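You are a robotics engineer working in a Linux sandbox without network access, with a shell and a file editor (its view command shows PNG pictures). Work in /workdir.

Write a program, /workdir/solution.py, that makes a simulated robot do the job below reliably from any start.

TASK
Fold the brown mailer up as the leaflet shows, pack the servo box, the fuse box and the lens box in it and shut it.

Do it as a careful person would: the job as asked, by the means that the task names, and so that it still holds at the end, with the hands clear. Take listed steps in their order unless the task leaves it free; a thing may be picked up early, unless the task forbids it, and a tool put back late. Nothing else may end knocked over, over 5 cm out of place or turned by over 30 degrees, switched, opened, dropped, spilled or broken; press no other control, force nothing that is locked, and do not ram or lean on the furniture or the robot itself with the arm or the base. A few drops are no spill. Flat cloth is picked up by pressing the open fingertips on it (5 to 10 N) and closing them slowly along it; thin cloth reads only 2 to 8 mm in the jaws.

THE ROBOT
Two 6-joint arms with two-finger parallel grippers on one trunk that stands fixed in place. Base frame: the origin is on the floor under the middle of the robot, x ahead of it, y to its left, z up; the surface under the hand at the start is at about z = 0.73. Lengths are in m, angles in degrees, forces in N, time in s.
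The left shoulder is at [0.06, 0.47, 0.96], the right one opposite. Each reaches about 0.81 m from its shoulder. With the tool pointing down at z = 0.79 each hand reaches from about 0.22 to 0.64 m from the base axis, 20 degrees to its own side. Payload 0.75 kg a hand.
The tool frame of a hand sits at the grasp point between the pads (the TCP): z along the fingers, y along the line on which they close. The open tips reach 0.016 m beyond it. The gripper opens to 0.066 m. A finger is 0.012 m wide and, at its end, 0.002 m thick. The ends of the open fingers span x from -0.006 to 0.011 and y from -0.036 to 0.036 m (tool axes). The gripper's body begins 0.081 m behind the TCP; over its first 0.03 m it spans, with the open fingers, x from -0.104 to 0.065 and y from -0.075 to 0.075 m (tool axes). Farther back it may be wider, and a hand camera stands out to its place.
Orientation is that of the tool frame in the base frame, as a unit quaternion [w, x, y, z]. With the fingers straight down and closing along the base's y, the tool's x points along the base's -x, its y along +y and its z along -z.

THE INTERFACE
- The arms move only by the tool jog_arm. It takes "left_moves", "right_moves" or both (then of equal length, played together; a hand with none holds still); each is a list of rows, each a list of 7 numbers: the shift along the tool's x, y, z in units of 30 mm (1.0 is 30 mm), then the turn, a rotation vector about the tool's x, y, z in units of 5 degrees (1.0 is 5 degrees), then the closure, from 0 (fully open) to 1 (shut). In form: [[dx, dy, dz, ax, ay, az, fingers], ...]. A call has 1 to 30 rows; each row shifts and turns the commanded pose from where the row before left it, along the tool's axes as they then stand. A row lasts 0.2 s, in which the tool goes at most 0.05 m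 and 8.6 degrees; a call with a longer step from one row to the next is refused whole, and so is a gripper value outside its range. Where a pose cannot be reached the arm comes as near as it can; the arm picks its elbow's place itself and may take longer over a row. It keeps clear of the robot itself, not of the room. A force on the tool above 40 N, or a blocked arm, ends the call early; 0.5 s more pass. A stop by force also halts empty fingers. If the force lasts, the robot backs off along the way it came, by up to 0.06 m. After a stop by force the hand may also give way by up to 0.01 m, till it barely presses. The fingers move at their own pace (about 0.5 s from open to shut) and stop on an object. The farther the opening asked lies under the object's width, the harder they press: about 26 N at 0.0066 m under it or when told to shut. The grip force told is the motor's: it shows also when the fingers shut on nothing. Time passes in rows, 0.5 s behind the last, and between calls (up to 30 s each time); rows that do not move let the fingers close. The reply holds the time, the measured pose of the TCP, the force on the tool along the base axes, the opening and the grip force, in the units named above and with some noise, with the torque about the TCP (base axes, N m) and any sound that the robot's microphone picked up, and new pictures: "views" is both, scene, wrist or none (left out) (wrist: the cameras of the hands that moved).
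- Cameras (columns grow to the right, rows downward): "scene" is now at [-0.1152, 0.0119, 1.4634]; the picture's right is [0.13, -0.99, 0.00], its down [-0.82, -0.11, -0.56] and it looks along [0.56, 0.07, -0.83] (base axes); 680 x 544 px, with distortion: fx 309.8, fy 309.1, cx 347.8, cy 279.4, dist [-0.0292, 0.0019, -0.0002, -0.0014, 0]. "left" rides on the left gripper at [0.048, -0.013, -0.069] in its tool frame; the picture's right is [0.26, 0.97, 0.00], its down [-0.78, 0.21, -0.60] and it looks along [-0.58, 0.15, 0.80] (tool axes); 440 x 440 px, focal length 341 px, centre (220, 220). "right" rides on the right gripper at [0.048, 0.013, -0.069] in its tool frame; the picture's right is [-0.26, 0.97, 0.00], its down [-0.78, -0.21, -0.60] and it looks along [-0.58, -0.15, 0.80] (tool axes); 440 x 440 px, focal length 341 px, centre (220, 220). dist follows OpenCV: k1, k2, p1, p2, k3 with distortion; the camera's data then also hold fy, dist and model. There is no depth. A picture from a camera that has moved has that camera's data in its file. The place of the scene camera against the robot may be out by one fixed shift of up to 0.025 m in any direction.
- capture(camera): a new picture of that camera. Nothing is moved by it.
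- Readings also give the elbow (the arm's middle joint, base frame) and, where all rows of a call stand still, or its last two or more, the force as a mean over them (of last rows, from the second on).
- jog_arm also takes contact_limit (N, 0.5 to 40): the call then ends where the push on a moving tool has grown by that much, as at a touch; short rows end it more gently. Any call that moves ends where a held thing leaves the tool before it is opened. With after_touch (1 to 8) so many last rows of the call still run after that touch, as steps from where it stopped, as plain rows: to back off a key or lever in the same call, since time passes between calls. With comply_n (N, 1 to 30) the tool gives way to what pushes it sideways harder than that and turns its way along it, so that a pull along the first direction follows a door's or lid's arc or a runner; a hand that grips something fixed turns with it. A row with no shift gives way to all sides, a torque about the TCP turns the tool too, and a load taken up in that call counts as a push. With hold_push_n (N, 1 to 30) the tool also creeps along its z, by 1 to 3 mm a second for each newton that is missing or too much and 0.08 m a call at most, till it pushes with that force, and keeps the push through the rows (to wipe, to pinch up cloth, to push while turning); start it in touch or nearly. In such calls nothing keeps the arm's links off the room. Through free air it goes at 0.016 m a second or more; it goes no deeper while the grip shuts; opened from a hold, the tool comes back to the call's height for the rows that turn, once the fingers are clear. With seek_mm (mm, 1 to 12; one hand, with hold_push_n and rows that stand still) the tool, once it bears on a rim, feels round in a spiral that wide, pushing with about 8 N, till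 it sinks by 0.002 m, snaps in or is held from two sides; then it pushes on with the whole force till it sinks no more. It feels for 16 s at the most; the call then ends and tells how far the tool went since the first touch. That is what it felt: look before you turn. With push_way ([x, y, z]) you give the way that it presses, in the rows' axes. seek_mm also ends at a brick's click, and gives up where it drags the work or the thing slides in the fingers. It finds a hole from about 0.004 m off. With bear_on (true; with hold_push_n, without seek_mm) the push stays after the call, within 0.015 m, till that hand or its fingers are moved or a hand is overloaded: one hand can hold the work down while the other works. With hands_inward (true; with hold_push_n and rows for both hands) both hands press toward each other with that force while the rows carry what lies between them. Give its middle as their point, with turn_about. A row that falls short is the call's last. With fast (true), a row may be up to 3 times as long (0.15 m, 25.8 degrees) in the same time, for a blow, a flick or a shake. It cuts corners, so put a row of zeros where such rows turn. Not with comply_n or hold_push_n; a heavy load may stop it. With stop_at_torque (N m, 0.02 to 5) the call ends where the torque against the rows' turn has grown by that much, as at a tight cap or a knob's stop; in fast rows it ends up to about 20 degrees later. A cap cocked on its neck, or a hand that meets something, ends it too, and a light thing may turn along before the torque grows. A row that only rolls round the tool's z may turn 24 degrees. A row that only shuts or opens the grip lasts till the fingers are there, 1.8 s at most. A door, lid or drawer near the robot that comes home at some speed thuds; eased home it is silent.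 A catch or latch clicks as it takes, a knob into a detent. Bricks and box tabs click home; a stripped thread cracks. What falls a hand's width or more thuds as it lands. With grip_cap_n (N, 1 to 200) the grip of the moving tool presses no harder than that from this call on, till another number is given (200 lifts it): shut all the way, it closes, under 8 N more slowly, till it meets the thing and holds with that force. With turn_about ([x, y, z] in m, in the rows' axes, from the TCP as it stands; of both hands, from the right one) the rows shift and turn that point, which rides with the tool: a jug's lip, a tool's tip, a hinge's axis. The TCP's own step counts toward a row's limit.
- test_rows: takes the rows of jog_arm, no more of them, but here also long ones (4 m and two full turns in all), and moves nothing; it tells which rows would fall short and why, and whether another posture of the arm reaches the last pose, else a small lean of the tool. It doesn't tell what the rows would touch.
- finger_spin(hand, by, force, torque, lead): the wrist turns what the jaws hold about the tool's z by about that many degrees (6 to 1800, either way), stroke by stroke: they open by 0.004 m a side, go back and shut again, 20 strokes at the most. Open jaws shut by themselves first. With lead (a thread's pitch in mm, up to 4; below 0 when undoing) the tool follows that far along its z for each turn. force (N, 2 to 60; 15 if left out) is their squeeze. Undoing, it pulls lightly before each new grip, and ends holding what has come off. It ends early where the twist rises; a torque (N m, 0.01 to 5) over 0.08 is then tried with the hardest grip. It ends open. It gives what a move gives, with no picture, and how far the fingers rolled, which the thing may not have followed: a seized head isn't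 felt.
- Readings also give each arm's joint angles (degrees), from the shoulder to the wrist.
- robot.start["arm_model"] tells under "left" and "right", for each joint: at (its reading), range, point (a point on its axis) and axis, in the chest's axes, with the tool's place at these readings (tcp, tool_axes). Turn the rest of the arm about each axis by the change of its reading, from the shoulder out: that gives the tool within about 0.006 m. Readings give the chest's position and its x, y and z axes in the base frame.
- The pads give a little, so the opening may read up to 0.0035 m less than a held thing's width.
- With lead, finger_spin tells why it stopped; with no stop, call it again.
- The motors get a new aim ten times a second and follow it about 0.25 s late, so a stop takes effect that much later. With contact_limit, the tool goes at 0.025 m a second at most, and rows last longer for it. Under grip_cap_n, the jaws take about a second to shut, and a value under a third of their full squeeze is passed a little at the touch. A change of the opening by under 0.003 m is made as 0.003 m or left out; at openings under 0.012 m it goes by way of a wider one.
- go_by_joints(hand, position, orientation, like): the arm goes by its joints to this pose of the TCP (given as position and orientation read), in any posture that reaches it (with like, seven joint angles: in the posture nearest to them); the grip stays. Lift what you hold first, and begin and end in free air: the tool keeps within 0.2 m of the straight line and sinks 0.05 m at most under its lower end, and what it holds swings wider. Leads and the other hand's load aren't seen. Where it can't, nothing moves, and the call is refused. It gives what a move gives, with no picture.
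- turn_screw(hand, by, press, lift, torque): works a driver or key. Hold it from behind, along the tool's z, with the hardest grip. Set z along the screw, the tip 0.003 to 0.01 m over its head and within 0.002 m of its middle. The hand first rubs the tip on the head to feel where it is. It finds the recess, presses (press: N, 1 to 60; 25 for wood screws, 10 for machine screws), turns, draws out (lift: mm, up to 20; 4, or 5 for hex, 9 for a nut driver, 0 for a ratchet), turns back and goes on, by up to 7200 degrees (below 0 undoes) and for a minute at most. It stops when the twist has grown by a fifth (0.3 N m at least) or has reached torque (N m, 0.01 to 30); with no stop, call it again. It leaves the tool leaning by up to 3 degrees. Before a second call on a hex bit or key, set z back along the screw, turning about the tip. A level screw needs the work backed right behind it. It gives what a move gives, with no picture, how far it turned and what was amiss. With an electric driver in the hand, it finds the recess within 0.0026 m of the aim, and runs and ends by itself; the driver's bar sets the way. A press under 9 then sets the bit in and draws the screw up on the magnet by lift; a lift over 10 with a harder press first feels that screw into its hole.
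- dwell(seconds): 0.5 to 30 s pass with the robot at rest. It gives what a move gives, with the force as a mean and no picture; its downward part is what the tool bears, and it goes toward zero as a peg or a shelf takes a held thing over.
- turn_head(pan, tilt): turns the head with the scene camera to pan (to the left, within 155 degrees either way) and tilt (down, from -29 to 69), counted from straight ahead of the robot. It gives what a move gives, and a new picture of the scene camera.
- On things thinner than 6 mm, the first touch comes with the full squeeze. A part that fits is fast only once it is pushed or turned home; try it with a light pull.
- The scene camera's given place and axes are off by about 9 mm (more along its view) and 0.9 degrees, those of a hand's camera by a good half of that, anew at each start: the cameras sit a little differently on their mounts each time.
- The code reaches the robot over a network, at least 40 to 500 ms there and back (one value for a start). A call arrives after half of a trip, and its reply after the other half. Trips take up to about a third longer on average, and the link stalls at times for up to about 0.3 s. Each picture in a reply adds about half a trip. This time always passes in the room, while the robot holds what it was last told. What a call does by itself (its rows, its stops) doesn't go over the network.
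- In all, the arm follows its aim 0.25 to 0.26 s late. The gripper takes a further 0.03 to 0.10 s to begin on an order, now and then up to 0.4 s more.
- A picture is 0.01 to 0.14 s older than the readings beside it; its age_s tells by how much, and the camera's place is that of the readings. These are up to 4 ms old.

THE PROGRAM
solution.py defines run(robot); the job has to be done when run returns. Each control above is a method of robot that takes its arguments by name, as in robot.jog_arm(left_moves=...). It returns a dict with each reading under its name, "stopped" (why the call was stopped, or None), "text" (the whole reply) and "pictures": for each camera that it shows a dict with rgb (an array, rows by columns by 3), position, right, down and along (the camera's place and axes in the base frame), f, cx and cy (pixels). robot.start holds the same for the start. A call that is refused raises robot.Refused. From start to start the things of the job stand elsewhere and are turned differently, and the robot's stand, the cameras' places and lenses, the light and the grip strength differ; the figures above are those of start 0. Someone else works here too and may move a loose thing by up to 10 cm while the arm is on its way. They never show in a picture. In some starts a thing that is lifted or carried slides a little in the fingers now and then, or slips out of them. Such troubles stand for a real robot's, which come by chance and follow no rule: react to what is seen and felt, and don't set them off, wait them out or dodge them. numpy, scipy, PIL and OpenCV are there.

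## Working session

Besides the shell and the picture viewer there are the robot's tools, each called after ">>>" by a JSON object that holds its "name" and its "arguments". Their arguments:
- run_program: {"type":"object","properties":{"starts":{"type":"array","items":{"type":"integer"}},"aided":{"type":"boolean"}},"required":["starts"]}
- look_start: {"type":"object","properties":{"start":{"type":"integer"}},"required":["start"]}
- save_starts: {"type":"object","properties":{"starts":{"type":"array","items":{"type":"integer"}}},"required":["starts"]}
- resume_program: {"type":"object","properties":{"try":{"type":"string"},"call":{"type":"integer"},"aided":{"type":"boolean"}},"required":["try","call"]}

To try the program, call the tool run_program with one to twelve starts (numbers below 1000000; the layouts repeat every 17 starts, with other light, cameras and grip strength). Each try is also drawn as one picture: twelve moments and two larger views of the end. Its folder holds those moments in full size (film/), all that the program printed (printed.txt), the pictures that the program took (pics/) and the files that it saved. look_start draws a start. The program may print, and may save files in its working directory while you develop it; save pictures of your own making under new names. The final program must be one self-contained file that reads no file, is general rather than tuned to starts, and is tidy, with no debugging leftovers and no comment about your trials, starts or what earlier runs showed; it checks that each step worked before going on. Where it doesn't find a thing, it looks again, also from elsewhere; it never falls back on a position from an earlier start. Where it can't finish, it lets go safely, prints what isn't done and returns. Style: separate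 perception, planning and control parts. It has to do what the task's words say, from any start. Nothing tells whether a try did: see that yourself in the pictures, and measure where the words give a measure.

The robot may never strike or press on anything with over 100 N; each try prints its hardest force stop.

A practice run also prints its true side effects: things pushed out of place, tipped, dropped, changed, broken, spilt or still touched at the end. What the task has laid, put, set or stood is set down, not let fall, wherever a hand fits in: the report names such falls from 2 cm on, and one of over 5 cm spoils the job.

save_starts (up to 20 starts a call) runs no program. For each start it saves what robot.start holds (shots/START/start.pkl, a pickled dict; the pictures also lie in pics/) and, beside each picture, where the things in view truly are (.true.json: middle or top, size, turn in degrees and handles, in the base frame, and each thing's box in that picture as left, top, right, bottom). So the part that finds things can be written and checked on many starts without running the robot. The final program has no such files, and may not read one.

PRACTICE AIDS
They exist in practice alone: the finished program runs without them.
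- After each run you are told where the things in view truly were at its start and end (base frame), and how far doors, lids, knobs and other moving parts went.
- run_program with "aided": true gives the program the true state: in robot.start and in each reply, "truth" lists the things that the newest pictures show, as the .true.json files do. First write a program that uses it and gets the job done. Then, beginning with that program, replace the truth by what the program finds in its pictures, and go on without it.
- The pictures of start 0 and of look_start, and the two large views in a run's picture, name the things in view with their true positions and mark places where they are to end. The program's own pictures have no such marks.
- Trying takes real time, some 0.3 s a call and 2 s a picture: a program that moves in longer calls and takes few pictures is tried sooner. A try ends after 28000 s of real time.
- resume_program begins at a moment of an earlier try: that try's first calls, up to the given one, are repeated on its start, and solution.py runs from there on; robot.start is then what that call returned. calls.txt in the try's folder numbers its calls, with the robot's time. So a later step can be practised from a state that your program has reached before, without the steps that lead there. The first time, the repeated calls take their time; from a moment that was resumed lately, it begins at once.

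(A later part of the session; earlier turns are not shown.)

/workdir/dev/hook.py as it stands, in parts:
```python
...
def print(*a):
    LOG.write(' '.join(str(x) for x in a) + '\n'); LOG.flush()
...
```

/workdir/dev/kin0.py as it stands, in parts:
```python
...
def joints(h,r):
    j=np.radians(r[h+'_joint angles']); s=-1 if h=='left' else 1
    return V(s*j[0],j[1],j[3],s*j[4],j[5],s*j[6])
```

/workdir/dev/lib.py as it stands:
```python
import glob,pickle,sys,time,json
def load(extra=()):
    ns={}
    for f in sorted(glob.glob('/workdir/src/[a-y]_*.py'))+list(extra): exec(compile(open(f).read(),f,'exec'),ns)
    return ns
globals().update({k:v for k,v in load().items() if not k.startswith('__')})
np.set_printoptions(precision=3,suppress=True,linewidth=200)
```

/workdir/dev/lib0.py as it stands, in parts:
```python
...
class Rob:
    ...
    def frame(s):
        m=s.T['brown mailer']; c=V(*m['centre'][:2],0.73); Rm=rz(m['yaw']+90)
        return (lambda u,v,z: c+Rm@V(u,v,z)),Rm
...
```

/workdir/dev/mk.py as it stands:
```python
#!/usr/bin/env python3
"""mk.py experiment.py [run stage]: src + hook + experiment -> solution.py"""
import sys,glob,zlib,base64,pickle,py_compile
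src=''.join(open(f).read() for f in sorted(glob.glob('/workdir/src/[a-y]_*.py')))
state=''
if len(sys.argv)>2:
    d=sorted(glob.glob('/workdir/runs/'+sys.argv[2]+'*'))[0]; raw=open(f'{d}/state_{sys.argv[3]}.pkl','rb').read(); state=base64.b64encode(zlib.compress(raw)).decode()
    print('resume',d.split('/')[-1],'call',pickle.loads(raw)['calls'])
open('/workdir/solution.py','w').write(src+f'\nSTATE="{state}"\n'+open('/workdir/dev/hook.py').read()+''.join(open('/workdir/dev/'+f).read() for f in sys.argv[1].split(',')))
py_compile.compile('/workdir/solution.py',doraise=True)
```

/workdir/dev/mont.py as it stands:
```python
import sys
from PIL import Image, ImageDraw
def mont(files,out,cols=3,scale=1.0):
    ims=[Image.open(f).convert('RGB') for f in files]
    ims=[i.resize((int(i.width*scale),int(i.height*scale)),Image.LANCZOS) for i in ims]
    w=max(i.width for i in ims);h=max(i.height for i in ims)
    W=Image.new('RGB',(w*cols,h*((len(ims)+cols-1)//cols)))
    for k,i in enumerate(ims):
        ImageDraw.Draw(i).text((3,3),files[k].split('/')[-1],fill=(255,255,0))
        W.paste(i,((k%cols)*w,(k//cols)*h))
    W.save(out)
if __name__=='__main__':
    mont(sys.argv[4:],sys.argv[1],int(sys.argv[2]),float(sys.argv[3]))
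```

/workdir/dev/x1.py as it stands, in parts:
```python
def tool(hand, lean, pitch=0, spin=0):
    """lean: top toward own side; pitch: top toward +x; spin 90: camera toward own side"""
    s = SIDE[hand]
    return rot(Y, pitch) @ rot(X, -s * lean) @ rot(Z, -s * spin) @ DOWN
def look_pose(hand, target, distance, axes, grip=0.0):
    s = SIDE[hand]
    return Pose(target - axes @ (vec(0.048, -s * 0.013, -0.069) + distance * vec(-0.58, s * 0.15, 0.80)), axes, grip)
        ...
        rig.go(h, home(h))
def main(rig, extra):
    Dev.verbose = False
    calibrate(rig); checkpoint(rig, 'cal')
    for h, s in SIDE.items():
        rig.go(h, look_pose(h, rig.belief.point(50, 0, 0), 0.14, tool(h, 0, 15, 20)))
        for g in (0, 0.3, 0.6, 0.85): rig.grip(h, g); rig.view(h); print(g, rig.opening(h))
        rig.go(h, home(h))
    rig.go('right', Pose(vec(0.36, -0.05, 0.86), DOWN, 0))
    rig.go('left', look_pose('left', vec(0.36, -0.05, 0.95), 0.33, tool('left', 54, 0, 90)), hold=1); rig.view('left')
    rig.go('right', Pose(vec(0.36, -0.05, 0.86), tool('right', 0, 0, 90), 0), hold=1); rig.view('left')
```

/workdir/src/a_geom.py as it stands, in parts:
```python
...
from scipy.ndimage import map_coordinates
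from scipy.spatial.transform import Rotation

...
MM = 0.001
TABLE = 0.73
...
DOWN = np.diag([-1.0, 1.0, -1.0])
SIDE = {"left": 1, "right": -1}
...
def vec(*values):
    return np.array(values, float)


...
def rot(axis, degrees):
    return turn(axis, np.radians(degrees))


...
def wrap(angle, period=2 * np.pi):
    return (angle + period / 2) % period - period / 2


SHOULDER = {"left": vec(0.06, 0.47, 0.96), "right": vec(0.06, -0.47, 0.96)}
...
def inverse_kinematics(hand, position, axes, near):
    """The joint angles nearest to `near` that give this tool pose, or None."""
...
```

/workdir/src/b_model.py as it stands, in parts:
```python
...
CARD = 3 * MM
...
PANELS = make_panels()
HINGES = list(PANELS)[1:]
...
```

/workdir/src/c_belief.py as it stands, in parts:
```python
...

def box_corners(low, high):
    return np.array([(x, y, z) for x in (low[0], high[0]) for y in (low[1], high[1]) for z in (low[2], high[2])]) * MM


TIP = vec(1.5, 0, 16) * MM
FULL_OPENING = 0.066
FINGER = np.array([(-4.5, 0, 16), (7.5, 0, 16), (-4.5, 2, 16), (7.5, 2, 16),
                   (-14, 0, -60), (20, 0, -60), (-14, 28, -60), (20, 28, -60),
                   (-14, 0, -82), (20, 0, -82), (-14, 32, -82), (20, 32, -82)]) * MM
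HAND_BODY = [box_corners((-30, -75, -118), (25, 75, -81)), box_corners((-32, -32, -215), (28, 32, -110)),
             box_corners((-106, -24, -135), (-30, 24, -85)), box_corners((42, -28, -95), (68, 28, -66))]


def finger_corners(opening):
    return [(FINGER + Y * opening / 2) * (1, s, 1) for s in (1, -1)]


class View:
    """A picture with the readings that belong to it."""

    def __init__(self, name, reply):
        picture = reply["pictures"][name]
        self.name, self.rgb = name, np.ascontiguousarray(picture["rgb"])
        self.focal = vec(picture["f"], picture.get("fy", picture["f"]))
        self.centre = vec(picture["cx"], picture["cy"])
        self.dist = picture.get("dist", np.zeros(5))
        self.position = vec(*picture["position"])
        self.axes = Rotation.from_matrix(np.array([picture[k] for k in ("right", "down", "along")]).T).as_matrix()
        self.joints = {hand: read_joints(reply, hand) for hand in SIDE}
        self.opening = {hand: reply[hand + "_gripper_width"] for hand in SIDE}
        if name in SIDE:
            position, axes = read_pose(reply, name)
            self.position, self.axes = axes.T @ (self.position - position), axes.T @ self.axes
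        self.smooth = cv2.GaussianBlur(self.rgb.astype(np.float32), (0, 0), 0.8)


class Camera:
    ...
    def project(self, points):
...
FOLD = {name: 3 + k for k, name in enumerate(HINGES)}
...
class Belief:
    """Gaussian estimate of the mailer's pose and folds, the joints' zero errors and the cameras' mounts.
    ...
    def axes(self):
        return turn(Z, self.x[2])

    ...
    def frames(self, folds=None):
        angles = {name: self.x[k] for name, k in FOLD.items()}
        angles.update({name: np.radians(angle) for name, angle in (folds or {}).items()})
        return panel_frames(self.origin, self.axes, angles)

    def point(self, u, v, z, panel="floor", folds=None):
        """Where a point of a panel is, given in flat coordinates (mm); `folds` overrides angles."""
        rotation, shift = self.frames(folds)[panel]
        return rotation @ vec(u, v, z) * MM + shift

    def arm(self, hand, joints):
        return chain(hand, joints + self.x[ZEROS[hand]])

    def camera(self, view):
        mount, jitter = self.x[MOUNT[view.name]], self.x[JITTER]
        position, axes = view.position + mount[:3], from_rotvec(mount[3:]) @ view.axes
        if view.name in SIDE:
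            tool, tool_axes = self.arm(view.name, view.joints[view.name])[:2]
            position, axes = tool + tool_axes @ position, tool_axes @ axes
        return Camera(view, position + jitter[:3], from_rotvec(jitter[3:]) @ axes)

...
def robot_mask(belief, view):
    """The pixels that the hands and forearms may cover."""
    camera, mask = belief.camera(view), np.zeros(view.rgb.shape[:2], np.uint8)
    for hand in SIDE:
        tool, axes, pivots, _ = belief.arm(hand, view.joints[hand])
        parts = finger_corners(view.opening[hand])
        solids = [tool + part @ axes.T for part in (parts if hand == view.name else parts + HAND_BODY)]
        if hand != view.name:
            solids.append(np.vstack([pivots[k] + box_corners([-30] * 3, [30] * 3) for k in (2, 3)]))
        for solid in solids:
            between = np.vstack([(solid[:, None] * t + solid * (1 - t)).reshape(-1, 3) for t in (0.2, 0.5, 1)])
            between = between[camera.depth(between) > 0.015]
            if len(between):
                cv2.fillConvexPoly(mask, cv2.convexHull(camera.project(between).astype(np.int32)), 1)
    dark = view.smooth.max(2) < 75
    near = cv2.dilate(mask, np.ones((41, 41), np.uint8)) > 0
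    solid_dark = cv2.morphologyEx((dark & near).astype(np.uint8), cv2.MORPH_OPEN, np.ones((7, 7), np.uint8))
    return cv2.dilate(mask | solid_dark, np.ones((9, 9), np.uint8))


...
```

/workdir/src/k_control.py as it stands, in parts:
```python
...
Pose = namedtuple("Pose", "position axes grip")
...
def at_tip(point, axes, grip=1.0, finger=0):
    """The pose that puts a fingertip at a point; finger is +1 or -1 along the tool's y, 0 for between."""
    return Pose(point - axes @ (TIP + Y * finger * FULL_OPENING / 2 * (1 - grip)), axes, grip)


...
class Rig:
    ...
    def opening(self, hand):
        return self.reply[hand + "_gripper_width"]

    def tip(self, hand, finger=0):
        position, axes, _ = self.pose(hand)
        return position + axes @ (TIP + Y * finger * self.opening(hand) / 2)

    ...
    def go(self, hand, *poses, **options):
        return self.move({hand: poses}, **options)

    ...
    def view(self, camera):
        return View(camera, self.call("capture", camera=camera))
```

>>> {"name": "run_program", "arguments": {"starts": [4], "aided": true}}

```text
start 4: the program ran to its end; ended at 63 s after 47 calls; force stops 0; side effects: none; picture: runs/016_start4/film.png
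truly, at the start (base frame, m): brown mailer middle [0.306, 0.06, 0.731], turned -89.0 degrees; servo box middle [0.438, -0.231, 0.739], turned -18.0 degrees; brown mailer inside top [0.31, 0.06, 0.733], turned -89.0 degrees; fuse box middle [0.296, 0.344, 0.739], turned -11.0 degrees; lens box middle [0.403, 0.298, 0.739], turned 87.0 degrees; brown mailer right outer wall middle [0.307, -0.063, 0.731], turned to -0.0 degrees (shut 90.0, open 0.0); brown mailer right wall top middle [0.307, -0.096, 0.731], turned to 0.0 degrees (shut 90.0, open 0.0); brown mailer right back ear middle [0.392, -0.054, 0.731], turned to 0.0 degrees (shut 90.0, open 0.0); brown mailer right inner wall middle [0.308, -0.129, 0.731], turned to 0.0 degrees (shut 90.0, open 0.0); brown mailer left back ear middle [0.39, 0.175, 0.731], turned to 0.0 degrees (shut 90.0, open 0.0); brown mailer right front ear middle [0.222, -0.056, 0.731], turned to -0.0 degrees (shut 90.0, open 0.0); brown mailer left inner wall middle [0.304, 0.248, 0.731], turned to 0.0 degrees (shut 90.0, open 0.0); brown mailer left wall top middle [0.305, 0.215, 0.731], turned to 0.0 degrees (shut 90.0, open 0.0); brown mailer right lid wing middle [0.478, -0.043, 0.731], turned to 0.0 degrees (shut 90.0, open 0.0); brown mailer back wall middle [0.392, 0.06, 0.731], turned to -0.0 degrees (shut 90.0, open 0.0); brown mailer left outer wall middle [0.305, 0.183, 0.731], turned to -0.0 degrees (shut 90.0, open 0.0)
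truly, at the end (base frame, m): brown mailer middle [0.306, 0.06, 0.731], turned -89.0 degrees; servo box middle [0.438, -0.231, 0.739], turned -18.0 degrees; brown mailer inside top [0.31, 0.06, 0.733], turned -89.0 degrees; fuse box middle [0.296, 0.344, 0.739], turned -11.0 degrees; lens box middle [0.403, 0.298, 0.739], turned 87.0 degrees; brown mailer left inner wall middle [0.304, 0.248, 0.731], turned to 0.0 degrees (shut 90.0, open 0.0); brown mailer left wall top middle [0.305, 0.215, 0.731], turned to 0.0 degrees (shut 90.0, open 0.0); measuring glass middle [0.405, 0.43, 0.763], turned -70.0 degrees; brown mailer left outer wall middle [0.305, 0.183, 0.731], turned to -0.0 degrees (shut 90.0, open 0.0); brown mailer left back ear middle [0.39, 0.175, 0.731], turned to 0.0 degrees (shut 90.0, open 0.0); brown mailer left front ear middle [0.22, 0.174, 0.731], turned to -0.0 degrees (shut 90.0, open 0.0); brown mailer right inner wall middle [0.308, -0.129, 0.731], turned to 0.0 degrees (shut 90.0, open 0.0); hopper cover middle [0.3, 0.495, 0.742], turned -90.0 degrees; brown mailer left lid wing middle [0.476, 0.165, 0.731], turned to 0.0 degrees (shut 90.0, open 0.0); brown mailer right wall top middle [0.307, -0.096, 0.731], turned to 0.0 degrees (shut 90.0, open 0.0); glass cradle middle [0.51, 0.435, 0.742], turned -90.0 degrees
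truly, parts that move: brown mailer right outer wall turns from 90 (shut) to 0 (open) degrees: -0 at the start, -0 to -0 on the way, -0 at the end; brown mailer right wall top turns from 90 (shut) to 0 (open) degrees: 0 at the start, 0 to 0 on the way, 0 at the end; brown mailer right back ear turns from 90 (shut) to 0 (open) degrees: 0 at the start, 0 to 0 on the way, 0 at the end; brown mailer right inner wall turns from 90 (shut) to 0 (open) degrees: 0 at the start, 0 to 0 on the way, 0 at the end; brown mailer left back ear turns from 90 (shut) to 0 (open) degrees: 0 at the start, 0 to 0 on the way, 0 at the end; brown mailer right front ear turns from 90 (shut) to 0 (open) degrees: -0 at the start, -0 to -0 on the way, -0 at the end; brown mailer left inner wall turns from 90 (shut) to 0 (open) degrees: 0 at the start, 0 to 0 on the way, 0 at the end; brown mailer left wall top turns from 90 (shut) to 0 (open) degrees: 0 at the start, 0 to 0 on the way, 0 at the end
FAILED
```

```bash
cd /workdir; cut -c1-220 runs/016_start4/log.txt; python3 dev/mont.py /tmp/m.png 6 0.48 $(ls runs/016_start4/pics/*.png | grep -v scene| tail -n +3 | head -24)
```

```text
left 0.49 124 -0.3,-0.6,-0.3,-1.1,-0.5,-0.2 1.8,0.2,-1.3,0.4,-1.0,-0.2 3.1,3.1,3.4,6.9,6.9,6.9
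left 0.26 84 0.3,-0.8,1.0,-1.8,-1.1,0.8 2.4,-4.3,-4.8,-5.7,-5.5,0.9 2.7,2.2,1.7,4.2,5.4,6.9
left 0.6 237 0.3,-0.6,0.9,-1.8,-0.9,0.8 1.9,-7.8,-6.9,-10.4,-5.4,1.6 1.7,0.8,1.1,2.9,4.7,6.9
left 0.62 220 0.2,-0.4,0.7,-1.4,-1.2,0.6 3.1,-7.5,-8.0,-8.2,3.4,1.4 0.7,0.6,0.9,2.1,2.3,6.9
left 0.45 152 0.2,-0.5,0.8,-1.3,-1.3,0.6 3.1,-7.4,-7.7,-7.5,5.5,1.4 0.5,0.5,0.8,1.8,1.6,6.9
#14  l:63,173,86 e1,2,12 F0,-0,3 w66 M306,60,731,1,t0  left hand out of reach, approached as far as the arm can: row 6 (row 6: joint 6 at its end (1 is at the should
left 0.41 120 0.2,-0.5,0.7,-1.4,-1.3,0.8 3.1,-7.1,-7.4,-7.9,6.6,1.2 0.4,0.5,0.6,1.6,1.3,6.9
left 0.36 106 0.4,-0.4,0.6,-1.5,-1.2,1.1 3.3,-6.9,-7.1,-9.0,6.5,1.2 0.4,0.5,0.6,1.5,1.2,6.9
left 0.26 83 0.4,-0.4,0.6,-1.5,-1.2,1.1 3.3,-6.9,-7.1,-9.0,6.5,1.2 0.4,0.5,0.6,1.4,1.2,6.9
right 0.48 131 -0.5,-0.5,-0.1,1.5,0.5,-0.8 1.7,-2.6,-1.1,-0.9,-0.4,0.2 3.3,2.6,3.5,6.8,6.9,6.9
right 0.26 83 -0.7,-0.5,0.5,2.4,-0.1,-1.1 2.2,-2.5,-3.4,6.8,-9.8,0.1 2.8,2.1,2.1,4.9,5.2,6.9
right 0.59 221 -0.9,-0.4,0.4,2.4,0.1,-1.3 2.9,-1.8,-3.9,4.4,-6.4,-0.1 1.8,0.8,1.6,3.2,4.0,6.9
right 0.58 199 -0.9,-0.3,0.3,2.2,-0.0,-1.3 3.3,-2.1,-5.0,2.8,-3.0,0.0 0.8,0.6,1.1,2.0,2.2,6.9
right 0.38 146 -0.9,-0.2,0.3,2.1,-0.0,-1.2 3.2,-2.5,-5.1,1.6,-1.9,0.1 0.5,0.5,0.9,1.6,1.6,6.9
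#31  r:57,-171,74 e-4,-2,-1 F-0,-0,2 w66 M306,60,731,1,t0  right hand out of reach, approached as far as the arm can: row 7 (row 7: joint 6 at its end (1 is at the shoul
right 0.35 95 -0.9,-0.3,0.3,2.1,-0.1,-1.4 3.2,-2.8,-5.0,1.1,0.0,0.2 0.4,0.5,0.8,1.5,1.3,6.9
right 0.34 90 -0.9,-0.2,0.2,2.2,0.0,-1.5 3.3,-3.0,-4.9,1.0,0.0,0.2 0.4,0.5,0.7,1.4,1.2,6.9
right 0.25 71 -0.9,-0.2,0.2,2.2,0.0,-1.5 3.4,-2.9,-4.9,1.0,0.1,0.1 0.4,0.5,0.7,1.4,1.2,6.9
== cal at call 37 M306,60,731,1,t0 
0 0.066
0.3 0.046
0.6 0.026
0.85 0.01
Traceback (most recent call last):
  File "solution.py", line 702, in run
    try: main(rig, extra)
         ~~~~^^^^^^^^^^^^
  File "solution.py", line 734, in main
    rig.go(h, look_pose(h, rig.belief.point(50, 0, 0), 0.14, tool(h, 0, 15, 20)))
    ~~~~~~^^^^^^^^^^^^^^^^^^^^^^^^^^^^^^^^^^^^^^^^^^^^^^^^^^^^^^^^^^^^^^^^^^^^^^^
  File "solution.py", line 599, in go
    return self.move({hand: poses}, **options)
           ~~~~~~~~~^^^^^^^^^^^^^^^^^^^^^^^^^^
  File "solution.py", line 582, in move
    commands = {h: [self.arms[h].command] + [self.arms[h].command_for(p, self.belief.x[ZEROS[h]]) for p in path]
                                             ~~~~~~~~~~~~~~~~~~~~~~~~^^^^^^^^^^^^^^^^^^^^^^^^^^^^
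  File "solution.py", line 529, in command_for
    raise Failure(f"the {self.hand} arm cannot reach {np.round(pose.position, 3)}")
<run_path>.Failure: the right arm cannot reach [0.3 0.1 0.8]
```

View /tmp/m.png

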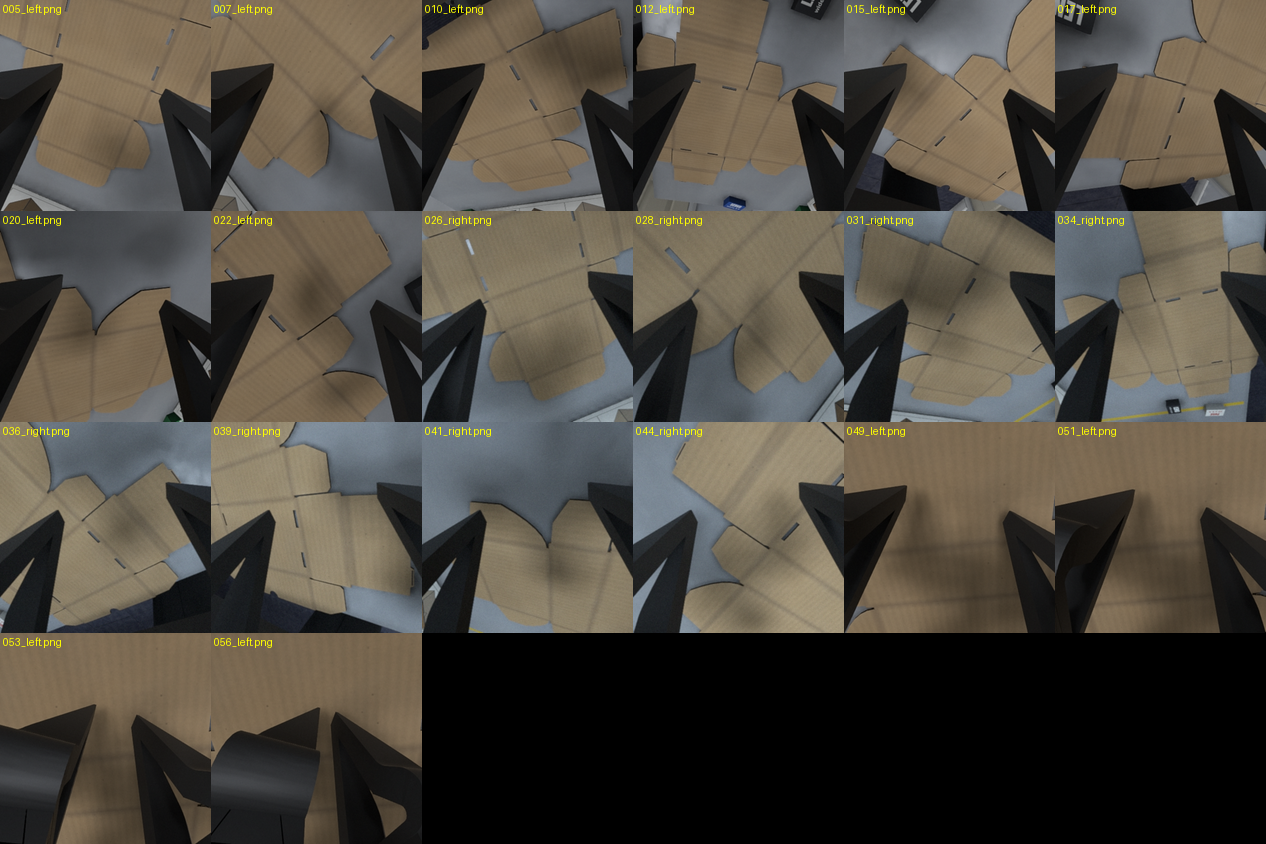

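```bash
cd /workdir; python3 - <<'E'
s=open('dev/x1.py').read(); i=s.index('def main'); open('dev/x0.py','w').write(s[:i])
open('dev/x1.py','w').write('''def main(rig, extra):
    for sp in (0,90,45):
        rig.go('right', Pose(vec(0.36, -0.05, 0.84), tool('right', 0, 0, sp), 0))
        rig.go('left', look_pose('left', vec(0.36, -0.05, 0.93), 0.26, tool('left', 50, 0, 90)), hold=1); rig.view('left')
''')
E
dev/mk.py x0.py,x1.py 016 cal
```

```text
resume 016_start4 call 37
```

>>> {"name": "resume_program", "arguments": {"try": "016_start4", "call": 37, "aided": true}}

```text
start 4: the program ran to its end; ended at 67 s after 9 calls; force stops 0; side effects: none; picture: runs/017_start4/film.png
truly, at the start (base frame, m): brown mailer middle [0.306, 0.06, 0.731], turned -89.0 degrees; servo box middle [0.438, -0.231, 0.739], turned -18.0 degrees; brown mailer inside top [0.31, 0.06, 0.733], turned -89.0 degrees; fuse box middle [0.296, 0.344, 0.739], turned -11.0 degrees; lens box middle [0.403, 0.298, 0.739], turned 87.0 degrees; brown mailer right outer wall middle [0.307, -0.063, 0.731], turned to -0.0 degrees (shut 90.0, open 0.0); brown mailer right wall top middle [0.307, -0.096, 0.731], turned to 0.0 degrees (shut 90.0, open 0.0); brown mailer right back ear middle [0.392, -0.054, 0.731], turned to 0.0 degrees (shut 90.0, open 0.0); brown mailer right inner wall middle [0.308, -0.129, 0.731], turned to 0.0 degrees (shut 90.0, open 0.0); brown mailer left back ear middle [0.39, 0.175, 0.731], turned to 0.0 degrees (shut 90.0, open 0.0); brown mailer right front ear middle [0.222, -0.056, 0.731], turned to -0.0 degrees (shut 90.0, open 0.0); brown mailer left inner wall middle [0.304, 0.248, 0.731], turned to 0.0 degrees (shut 90.0, open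 0.0); brown mailer left wall top middle [0.305, 0.215, 0.731], turned to 0.0 degrees (shut 90.0, open 0.0); brown mailer right lid wing middle [0.478, -0.043, 0.731], turned to 0.0 degrees (shut 90.0, open 0.0); brown mailer back wall middle [0.392, 0.06, 0.731], turned to -0.0 degrees (shut 90.0, open 0.0); brown mailer left outer wall middle [0.305, 0.183, 0.731], turned to -0.0 degrees (shut 90.0, open 0.0)
truly, at the end (base frame, m): brown mailer middle [0.306, 0.06, 0.731], turned -89.0 degrees; servo box middle [0.438, -0.231, 0.739], turned -18.0 degrees; brown mailer inside top [0.31, 0.06, 0.733], turned -89.0 degrees; fuse box middle [0.296, 0.344, 0.739], turned -11.0 degrees; lens box middle [0.403, 0.298, 0.739], turned 87.0 degrees; brown mailer right back ear middle [0.392, -0.054, 0.731], turned to 0.0 degrees (shut 90.0, open 0.0); brown mailer right outer wall middle [0.307, -0.063, 0.731], turned to -0.0 degrees (shut 90.0, open 0.0); brown mailer right wall top middle [0.307, -0.096, 0.731], turned to 0.0 degrees (shut 90.0, open 0.0); brown mailer right inner wall middle [0.308, -0.129, 0.731], turned to 0.0 degrees (shut 90.0, open 0.0); brown mailer right lid wing middle [0.478, -0.043, 0.731], turned to 0.0 degrees (shut 90.0, open 0.0); brown mailer back wall middle [0.392, 0.06, 0.731], turned to -0.0 degrees (shut 90.0, open 0.0); brown mailer right front ear middle [0.222, -0.056, 0.731], turned to -0.0 degrees (shut 90.0, open 0.0); brown mailer lid middle [0.477, 0.061, 0.731], turned to -0.0 degrees (shut 90.0, open 0.0); brown mailer front wall middle [0.22, 0.059, 0.731], turned to 0.0 degrees (shut 90.0, open 0.0); brown mailer left outer wall middle [0.305, 0.183, 0.731], turned to -0.0 degrees (shut 90.0, open 0.0); brown mailer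 left back ear middle [0.39, 0.175, 0.731], turned to 0.0 degrees (shut 90.0, open 0.0)
truly, parts that move: brown mailer right outer wall turns from 90 (shut) to 0 (open) degrees: -0 at the start, -0 to -0 on the way, -0 at the end; brown mailer right wall top turns from 90 (shut) to 0 (open) degrees: 0 at the start, 0 to 0 on the way, 0 at the end; brown mailer right back ear turns from 90 (shut) to 0 (open) degrees: 0 at the start, 0 to 0 on the way, 0 at the end; brown mailer right inner wall turns from 90 (shut) to 0 (open) degrees: 0 at the start, 0 to 0 on the way, 0 at the end; brown mailer left back ear turns from 90 (shut) to 0 (open) degrees: 0 at the start, 0 to 0 on the way, 0 at the end; brown mailer right front ear turns from 90 (shut) to 0 (open) degrees: -0 at the start, -0 to -0 on the way, -0 at the end; brown mailer left inner wall turns from 90 (shut) to 0 (open) degrees: 0 at the start, 0 to 0 on the way, 0 at the end; brown mailer left wall top turns from 90 (shut) to 0 (open) degrees: 0 at the start, 0 to 0 on the way, 0 at the end
```

```bash
cd /workdir; cat > /tmp/a.py <<'E'
import sys; sys.path.insert(0,'/workdir/dev')
from lib import *
def wire(im,cam,c,sc,col):
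    for i in range(8):
        for k in(1,2,4):
            if i&k==0: a,b=(cam.project(c[[i,i|k]])*sc).astype(int); cv2.line(im,tuple(map(int,a)),tuple(map(int,b)),col,1)
ims=[]
for e in pickle.load(open('runs/017_start4/log.pkl','rb')):
    if e['name']!='capture': continue
    b=Belief(); b.x=e['x']; v=View('left',e['reply']); cam=b.camera(v); im=(255*(v.rgb/255.)**0.5).astype('u1'); sc=1.5; im=cv2.resize(im,None,fx=sc,fy=sc,interpolation=cv2.INTER_CUBIC)
    p,R=b.arm('right',v.joints['right'])[:2]
    for part in HAND_BODY: wire(im,cam,p+part@R.T,sc,(255,255,0))
    for part in finger_corners(0.066):
        for x in cam.project(p+part@R.T)*sc: cv2.circle(im,tuple(map(int,x)),2,(255,0,0),-1)
    ims.append(im[::-1,::-1])
cv2.imwrite('/tmp/m.png',np.hstack(ims[:2])[:,:,::-1])
E
python3 /tmp/a.py
```

```text
(no output)
```

View /tmp/m.png

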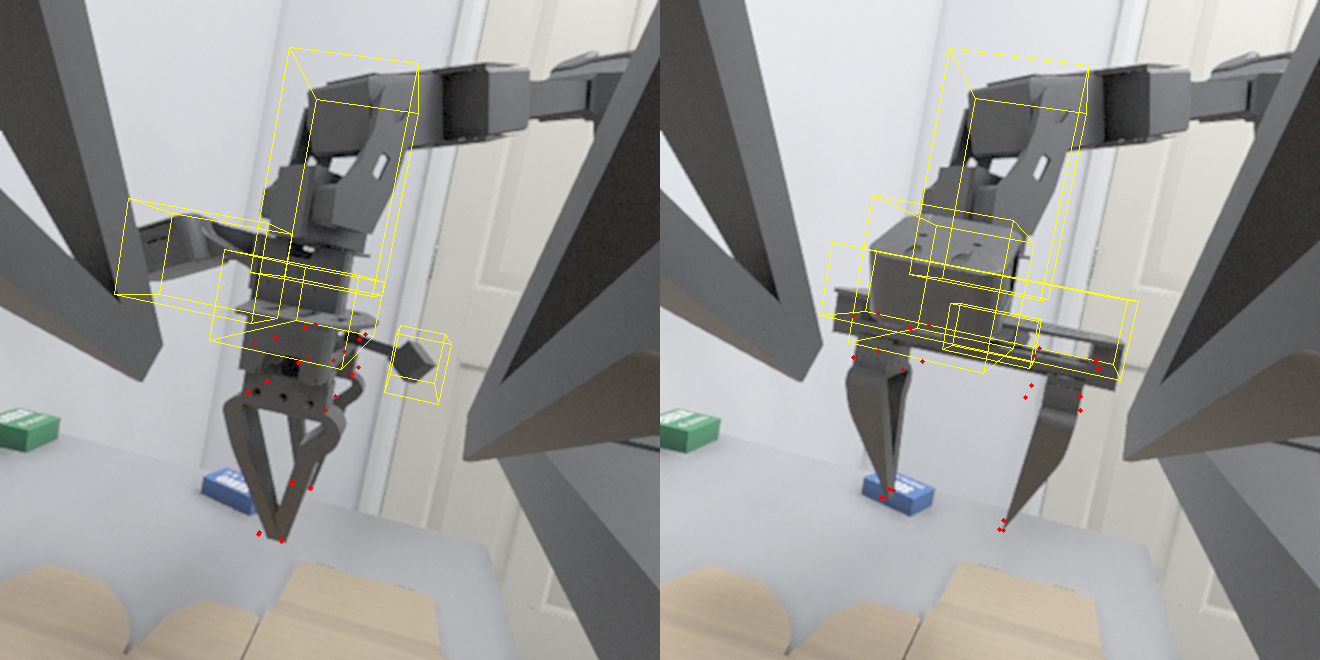

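```bash
cd /workdir; cat > /tmp/a.py <<'E'
import sys; sys.path.insert(0,'/workdir/dev')
from lib import *
np.set_printoptions(precision=0)
C=[]
for e in pickle.load(open('runs/017_start4/log.pkl','rb')):
    if e['name']!='capture': continue
    b=Belief(); b.x=e['x']; v=View('left',e['reply']); C.append((b.camera(v),)+b.arm('right',v.joints['right'])[:2])
def back(k,px,axis,val):
    cam,p,R=C[k]; u=(659-np.array(px,float)+[660*k,0])/1.5; d=R.T@cam.axes@np.r_[(u-220)/341.1,1]; o=R.T@(cam.position-p); return 1000*(o+d*(val/1000-o[axis])/d[axis])
for n,px,y in (('tip',(268,541),34),('tip',(286,541),34),('wl',(223,409),55),('wr',(346,425),55),('mount',(245,378),60),('mount',(333,388),60),('railtop',(240,333),68),('railtop',(336,340),68),('railbot',(240,372),68),('plate',(236,308),30),('plate',(378,320),30),('cam',(433,362),15),('cam',(415,381),15),('d405',(165,278),22),('d405',(175,215),22),('d405',(225,255),22),('motor',(250,270),20),('motor',(352,275),20),('fl',(366,255),20),('fl',(237,235),20)): print(n,back(0,px,1,y),end='; ')
print()
for n,px,x in (('tip',(889,502),0),('out',(847,390),-20),('outtop',(848,368),-20),('in',(910,370),25),('tip',(1005,527),0),('knee',(1066,452),25),('knee',(1066,452),-15),('out',(1082,410),-10),('in',(1046,378),-20),('in',(1030,440),-18),('rail',(835,290),-15),('rail',(833,331),-15),('rail',(1120,345),-15),('rail',(1116,390),-15),('d405',(870,252),-104),('d405',(1003,273),-104),('d405',(998,335),-95),('d405',(875,315),-95),('d405',(912,215),-70)): print(n,back(1,px,0,x),end='; ')
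E
python3 /tmp/a.py; python3 - <<'E'
import cv2,numpy as np,glob
f=sorted(glob.glob('/workdir/runs/017_start4/pics/*left.png'))[-3:]
ims=[cv2.resize((255*(cv2.imread(x)/255.)**0.5).astype('u1')[::-1,::-1][130:380,100:330],None,fx=2,fy=2,interpolation=cv2.INTER_CUBIC) for x in f]
cv2.imwrite('/tmp/m.png',np.hstack(ims))
E
```

```text
tip [ 1. 34. 19.]; tip [10. 34. 16.]; wl [-26.  55. -48.]; wr [ 30.  55. -54.]; mount [-17.  60. -65.]; mount [ 22.  60. -69.]; railtop [-20.  68. -85.]; railtop [ 20.  68. -91.]; railbot [-17.  68. -69.]; plate [-36.  30. -91.]; plate [ 33.  30. -99.]; cam [ 63.  15. -83.]; cam [ 56.  15. -72.]; d405 [-80.  22. -98.]; d405 [ -80.   22. -131.]; d405 [ -50.   22. -116.]; motor [ -36.   20. -111.]; motor [  16.   20. -118.]; fl [  20.   20. -128.]; fl [ -46.   20. -127.]; 
tip [  0. -31.  20.]; out [-20. -58. -43.]; outtop [-20. -60. -55.]; in [ 25. -40. -52.]; tip [ 0. 36. 16.]; knee [ 25.  60. -25.]; knee [-15.  59. -37.]; out [-10.  62. -59.]; in [-20.  42. -73.]; in [-18.  40. -40.]; rail [-15. -77. -93.]; rail [-15. -74. -72.]; rail [-15.  73. -95.]; rail [-15.  76. -73.]; d405 [-104.  -22. -116.]; d405 [-104.   24. -118.]; d405 [-95.  25. -97.]; d405 [-95. -20. -95.]; d405 [ -70.  -22. -134.]; 
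```

View /tmp/m.png

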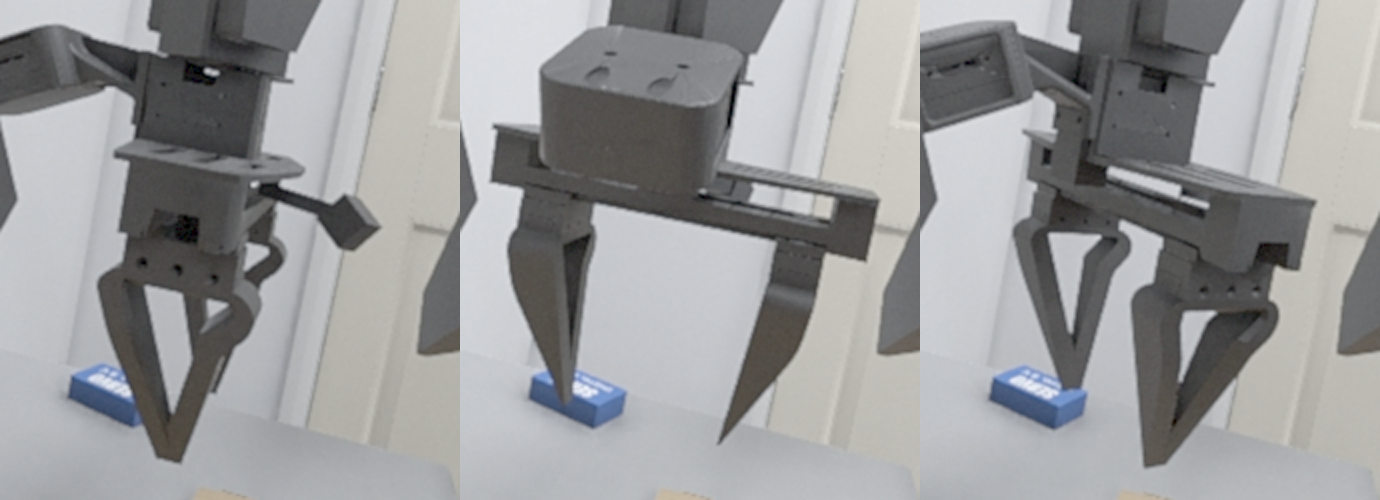

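```bash
cd /workdir; python3 - <<'E'
s=open('src/c_belief.py').read()
i=s.index('def box_corners'); j=s.index('class View')
s=s[:i]+s[j:]
open('src/c_belief.py','w').write(s)
a=open('src/a_geom.py').read()
a=a.replace("from scipy.spatial.transform","from scipy.spatial import ConvexHull, cKDTree\nfrom scipy.spatial.transform")
a+='''
def box_corners(low, high):
    return np.array([(x, y, z) for x in (low[0], high[0]) for y in (low[1], high[1]) for z in (low[2], high[2])]) * MM


def surface_points(corners, spacing):
    """Points spread over the convex hull of some corners."""
    points = []
    for a, b, c in corners[ConvexHull(corners).simplices]:
        n = int(np.ceil(max(np.linalg.norm(d) for d in (b - a, c - a, c - b)) / spacing))
        points += [a + (b - a) * i / n + (c - a) * j / n for i in range(n + 1) for j in range(n + 1 - i)]
    points = np.vstack([corners, points])
    return points[np.union1d(np.unique(np.round(points / spacing), axis=0, return_index=True)[1], range(len(corners)))]


# The hand, as convex solids in the tool frame. A finger's y counts from the inner face of its tip.
TIP = vec(1.5, 0, 16) * MM
FULL_OPENING = 0.066
FINGER = np.vstack([box_corners((x0, y0, z), (x1, y1, z))[::2] for z, x0, x1, y0, y1 in (
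    (16, -4, 7.5, 0, 1.5), (-33, -19, 23, 5, 25), (-52, -26, 32, 7, 28), (-72, -17, 20, 8, 28))])
HAND_BODY = [box_corners((-20, -75, -95), (22, 75, -71)), box_corners((-42, -22, -130), (32, 22, -92)),
             box_corners((-36, -36, -215), (36, 36, -130)), box_corners((-104, -24, -134), (-42, 24, -92)),
             box_corners((43, -25, -89), (65, 25, -68))]
FINGER_POINTS = surface_points(FINGER, 3 * MM)
BODY_POINTS = np.vstack([surface_points(part, 8 * MM) for part in HAND_BODY])


def both_fingers(points, opening):
    return [(points + Y * opening / 2) * (1, s, 1) for s in (1, -1)]

'''
open('src/a_geom.py','w').write(a)
s=open('src/c_belief.py').read().replace("finger_corners(view.opening[hand])","both_fingers(FINGER, view.opening[hand])")
open('src/c_belief.py','w').write(s)
E
cat > src/m_plan.py <<'E'

# ----------------------------------------------------------------------------
# Planning
# ----------------------------------------------------------------------------

def attitude(hand, lean, pitch=0, spin=0):
    """Tool axes in the mailer's frame, from fingers down and closing along v.

    The hand leans toward its own side and pitches toward the lid; a spin of 90 degrees
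    turns its camera toward its own side.
    """
    s = SIDE[hand]
    return rot(Y, pitch) @ rot(X, -s * lean) @ rot(Z, -s * spin) @ DOWN


def finger_cloud(pose, finger=0):
    plus, minus = both_fingers(FINGER_POINTS, FULL_OPENING * (1 - pose.grip))
    return pose.position + {1: plus, -1: minus, 0: np.vstack([plus, minus])}[finger] @ pose.axes.T


def body_cloud(pose):
    return pose.position + BODY_POINTS @ pose.axes.T


def distance_map(outline):
    """Distance (m) from an outline on a millimetre grid, with the grid's corner."""
    corner = outline[:, :2].min(0) - 40 * MM
    cells = (outline[:, 1::-1] - corner[::-1]) / MM
    outside = np.ones(tuple(np.ceil(cells.max(0)[::-1]).astype(int) + 41), np.uint8)
    cv2.fillPoly(outside, [np.round(cells).astype(np.int32)], 0)
    return cv2.distanceTransform(outside, cv2.DIST_L2, 5) * MM, corner


PANEL_DISTANCE = {name: distance_map(panel.outline) for name, panel in PANELS.items()}


def beside_panel(name, flat):
    """How far points in flat coordinates lie beside a panel's outline (40 mm at most)."""
    distance, corner = PANEL_DISTANCE[name]
    cells = np.clip(np.round((flat[:, :2] - corner) / MM).astype(int), 0, np.array(distance.shape) - 1)
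    return distance[cells[:, 0], cells[:, 1]]


def panel_gap(frames, name, points):
    flat = (points - frames[name][1]) @ frames[name][0]
    return np.hypot(beside_panel(name, flat), flat[:, 2] - CARD / 2).min() - CARD / 2


def pushing_pose(belief, hinge, angle, spot, axes, grip=1.0, finger=0, panel=None, folds=None):
    """The pose whose fingers hold a hinge at an angle by bearing on a panel's outer face.

    The fingertip is near `spot` (flat u, v in mm); where the finger's flank would meet the panel first,
    the hand stands back by that much.
    """
    panel = panel or hinge
    rotation, shift = belief.frames({**(folds or {}), hinge: angle})[panel]
    pose = at_tip(rotation @ vec(*spot, 0) * MM + shift, axes, grip, finger)
    flat = (finger_cloud(pose, finger) - shift) @ rotation
    intrusion = flat[beside_panel(panel, flat) < 1.5 * MM, 2].max(initial=0)
    return pose._replace(position=pose.position - intrusion * rotation[:, 2])

E
cat >> dev/lib.py <<'E'
def solve(hand,pose,near=None):
    s=SIDE[hand]
    if near is None:
        near=np.radians([-s*55,0,90,0,60,0]); q=inverse_kinematics(hand,pose.position,pose.axes,near)
        if q is None: return None
        if q[4]<0: q=q+[0,0,0,np.pi,0,np.pi]; q[4]*=-1
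        q[3]=wrap(q[3]); q[5]=wrap(q[5]); return q
    return inverse_kinematics(hand,pose.position,pose.axes,near)
def mk(x=0.385,y=0.0,yaw=0,**f):
    b=Belief(); b.x[:3]=x,y,np.radians(yaw)
    for n,a in f.items():
        for m in HINGES:
            if ''.join(w[0] for w in m.split())==n: b.x[FOLD[m]]=np.radians(a)
    return b
def gaps(b,pose,folds=None,touch=(),other=None,tipfree=0.0):
    fr=b.frames(folds); F=finger_cloud(pose); B=body_cloud(pose); tipp=pose.position+pose.axes@TIP
    Fs=F[(tipp-F)@pose.axes[:,2]>=tipfree-1e-9][::3]; out={}
    for n in PANELS:
        out[n]=panel_gap(fr,n,B if n in touch else np.vstack([B,Fs]))
    out['table']=B[:,2].min()-TABLE
    out['plate']=np.hypot(np.maximum(B[:,0]-0.18,0),np.maximum(B[:,2]-0.83,0)).min()
    if other is not None: out['hand']=cKDTree(np.vstack([body_cloud(other),finger_cloud(other)[::8]])).query(np.vstack([B,F[::8]]),distance_upper_bound=0.06)[0].min()
    return out
def worst(g,n=3): return ' '.join(f'{k}={1000*v:.0f}' for k,v in sorted(g.items(),key=lambda kv:kv[1])[:n])
E
cat > /tmp/a.py <<'E'
import sys; sys.path.insert(0,'/workdir/dev')
from lib import *
print(len(FINGER_POINTS),len(BODY_POINTS))
for y in(-0.2,-0.05,0.08):
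  print('tip y',y,'   q3,q4,q5,q6 at spin 0')
  for lean in(0,25,45,70):
    o=[]
    for pitch in(-35,-15,0,20):
        q=solve('right',at_tip(vec(0.38,y,0.76),attitude('right',lean,pitch,0)))
        o.append('%-18s'%('-' if q is None else ','.join(f'{a:.0f}' for a in np.degrees(q[2:]))))
    print('%3d '%lean,*o)
q=solve('right',at_tip(vec(0.38,0,0.76),attitude('right',25,0,40))); print(np.degrees(q))
E
python3 /tmp/a.py
```

```text
1201 1386
tip y -0.2    q3,q4,q5,q6 at spin 0
  0  124,-78,28,124     114,-21,30,63      103,0,45,40        87,12,69,28       
 25  137,-178,24,-150   126,75,13,-41      116,45,31,-9       101,38,56,3       
 45  138,142,47,-127    130,107,38,-84     122,82,42,-52      110,64,56,-23     
 70  128,114,72,-122    124,104,68,-95     120,97,68,-75      114,88,71,-50     
tip y -0.05    q3,q4,q5,q6 at spin 0
  0  91,-50,42,102      81,-17,49,68       70,0,62,53         47,14,86,44       
 25  111,-118,14,164    102,20,15,29       92,32,34,21        77,38,59,24       
 45  118,162,31,-126    111,113,25,-69     103,83,33,-32      92,68,50,-6       
 70  114,135,61,-114    110,123,58,-87     107,114,58,-67     101,104,62,-41    
tip y 0.08    q3,q4,q5,q6 at spin 0
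  0  42,-37,64,84       -                  -                  -                 
 25  78,-55,21,104      68,1,31,55         56,19,48,44        25,32,76,48       
 45  90,178,14,-133     83,81,15,-26       75,63,30,0         62,60,50,18       
 70  91,143,46,-107     87,128,44,-76      83,117,46,-54      77,107,51,-27     
[49.777 44.801 80.886 26.479 37.741 -8.971]
```

```bash
cd /workdir; cat > dev/opt.py <<'E'
import sys; sys.path.insert(0,'/workdir/dev')
from lib import *
def qmargin(hand,pose,ys):
    m=1.0
    for y in ys:
        p=pose._replace(position=pose.position+Y*y); q=solve(hand,p)
        if q is None: return -0.05-0.2*(np.linalg.norm(p.position-0.2*p.axes[:,2]-SHOULDER[hand])-0.6)
        q=np.degrees(q); m=min(m,(q[2]-32)/1000,(q[4]-14)/1000,(160-abs(q[3]))/1000,(168-abs(q[5]))/1000,(120-q[4])/1000,(150-q[2])/1000)
    return m
def search(f,lo,hi,n=250,seed=0,top=3):
    rng=np.random.default_rng(seed); lo,hi=np.array(lo,float),np.array(hi,float)
    P=[lo+(hi-lo)*rng.random(len(lo)) for _ in range(n)]; P=sorted([(f(p),tuple(p)) for p in P],reverse=True)[:top]; out=[]
    for s,p in P:
        p=np.array(p)
        for k in range(160):
            c=np.clip(p+(hi-lo)*rng.normal(size=len(lo))*0.12*0.985**k,lo,hi); t=f(c)
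            if t>s: s,p=t,c
        out.append((s,p))
    return out
def anchor(b,states,ys,lo,hi,hand='left',**kw):
    """states: list of (folds, other pose)"""
    pre=[(b.frames(f),None if o is None else cKDTree(np.vstack([body_cloud(o),finger_cloud(o)[::6]]))) for f,o in states]
    names=[[n for n in PANELS if abs(fr[n][0][2,2]-1)>1e-3] for fr,_ in pre]
    def ev(p,detail=False):
        pose=at_tip(b.point(p[0],p[1],3),attitude(hand,*p[2:])); g={'q':qmargin(hand,pose,ys)}
        if g['q']<0 and not detail: return g['q']-0.01
        B=body_cloud(pose); A=np.vstack([B,finger_cloud(pose)[::5]])
        g['table']=B[:,2].min()-TABLE-0.003; g['plate']=np.hypot(np.maximum(B[:,0]-0.18,0),np.maximum(B[:,2]-0.83,0)).min()
        for (fr,tree),ns in zip(pre,names):
            for n in ns: g[n]=min(g.get(n,1),panel_gap(fr,n,A))
            if tree is not None: g['hand']=min(g.get('hand',1),tree.query(A[::2],distance_upper_bound=0.05)[0].min()-0.005)
        if detail: return worst(g,4)
        v=np.array(list(g.values())); return -np.log(np.exp(-np.minimum(v,0.05)/0.003).sum())*0.003
    for s,p in search(ev,lo,hi,**kw): print('  ',np.round(p),ev(p,True))
def check(b,hand,states,ys,touch):
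    for f,p in states:
        q=solve(hand,p); print('  ',{k:round(v) for k,v in f.items()},worst(gaps(b,p,f,touch)),'q',round(1000*qmargin(hand,p,ys)),None if q is None else np.degrees(q[2:]).round())
E
cat > /tmp/a.py <<'E'
import sys; sys.path.insert(0,'/workdir/dev')
from opt import *
b=mk(0.28,rw=30)
S=[]
for a in(0,20,45,70,92):
    f={'back':a,'lid':min(a,10)}; S.append((f,pushing_pose(b,'back',a,(182,-112),attitude('right',52,0,a*0.9),0,-1,'right wing',f)))
check(b,'right',S,(0,-0.09),('right wing',))
print('anchor back'); anchor(b,S,(0,-0.09),(-45,-20,0,-40,-180),(40,50,50,20,180))
b=mk(0.385,rw=25,b=55); S=[]
for a,pitch in((0,-8),(20,-12),(45,-18),(90,-25),(127,-30)):
    f={'front':a}; S.append((f,pushing_pose(b,'front',a,(-115 if a<50 else -106,-60),attitude('right',0,pitch,90),0.25,1)))
check(b,'right',S,(0,-0.09),('front',))
print('anchor front'); anchor(b,S,(0,-0.09),(-20,20,0,-40,-180),(45,60,50,30,180))
E
time python3 /tmp/a.py
```

```text
   {'back': 0, 'lid': 0} lid=28 table=35 right wing=39 q 31 [ 93.  79.  45. -34.]
   {'back': 20, 'lid': 10} lid=30 right wing=39 left wing=40 q 31 [101.  78.  45. -49.]
   {'back': 45, 'lid': 10} lid=28 tuck=39 right wing=39 q 28 [112.  80.  42. -72.]
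   {'back': 70, 'lid': 10} lid=27 left wing=39 tuck=39 q 16 [124.  87.  39. -99.]
   {'back': 92, 'lid': 10} lid=27 left wing=39 tuck=39 q 6 [ 134.  100.   36. -129.]
anchor back
   [-45.  45.   0.   3. 180.] plate=14 tuck=19 lid=20 left wing=23
   [ -43.   25.    0.  -32. -142.] plate=0 q=33 table=40 back=51
   [-45.  25.   0. -31. 180.] plate=0 q=33 table=39 back=52
   {'front': 0} floor=6 right front ear=18 right outer=24 q 17 [ 92. -11.  43. -19.]
   {'front': 20} right front ear=20 plate=23 floor=26 q 19 [ 94. -16.  44. -14.]
   {'front': 45} right front ear=21 plate=32 front=39 q 21 [ 95. -23.  46.  -8.]
   {'front': 90} right front ear=20 front=39 left front ear=39 q 21 [ 93. -32.  45.  -4.]
   {'front': 127} right front ear=21 floor=38 left front ear=39 q 19 [ 92. -40.  44.   1.]
anchor front
   [26. 59. 11. -3. 38.] front=12 q=17 lid=17 left front ear=21
   [  13.   46.   16.    4. -172.] front=14 q=15 hand=17 left front ear=17
   [  10.   30.   20.    8. -171.] q=10 hand=11 lid=12 front=14
real	0m6.970s
user	0m6.142s
sys	0m0.128s
```

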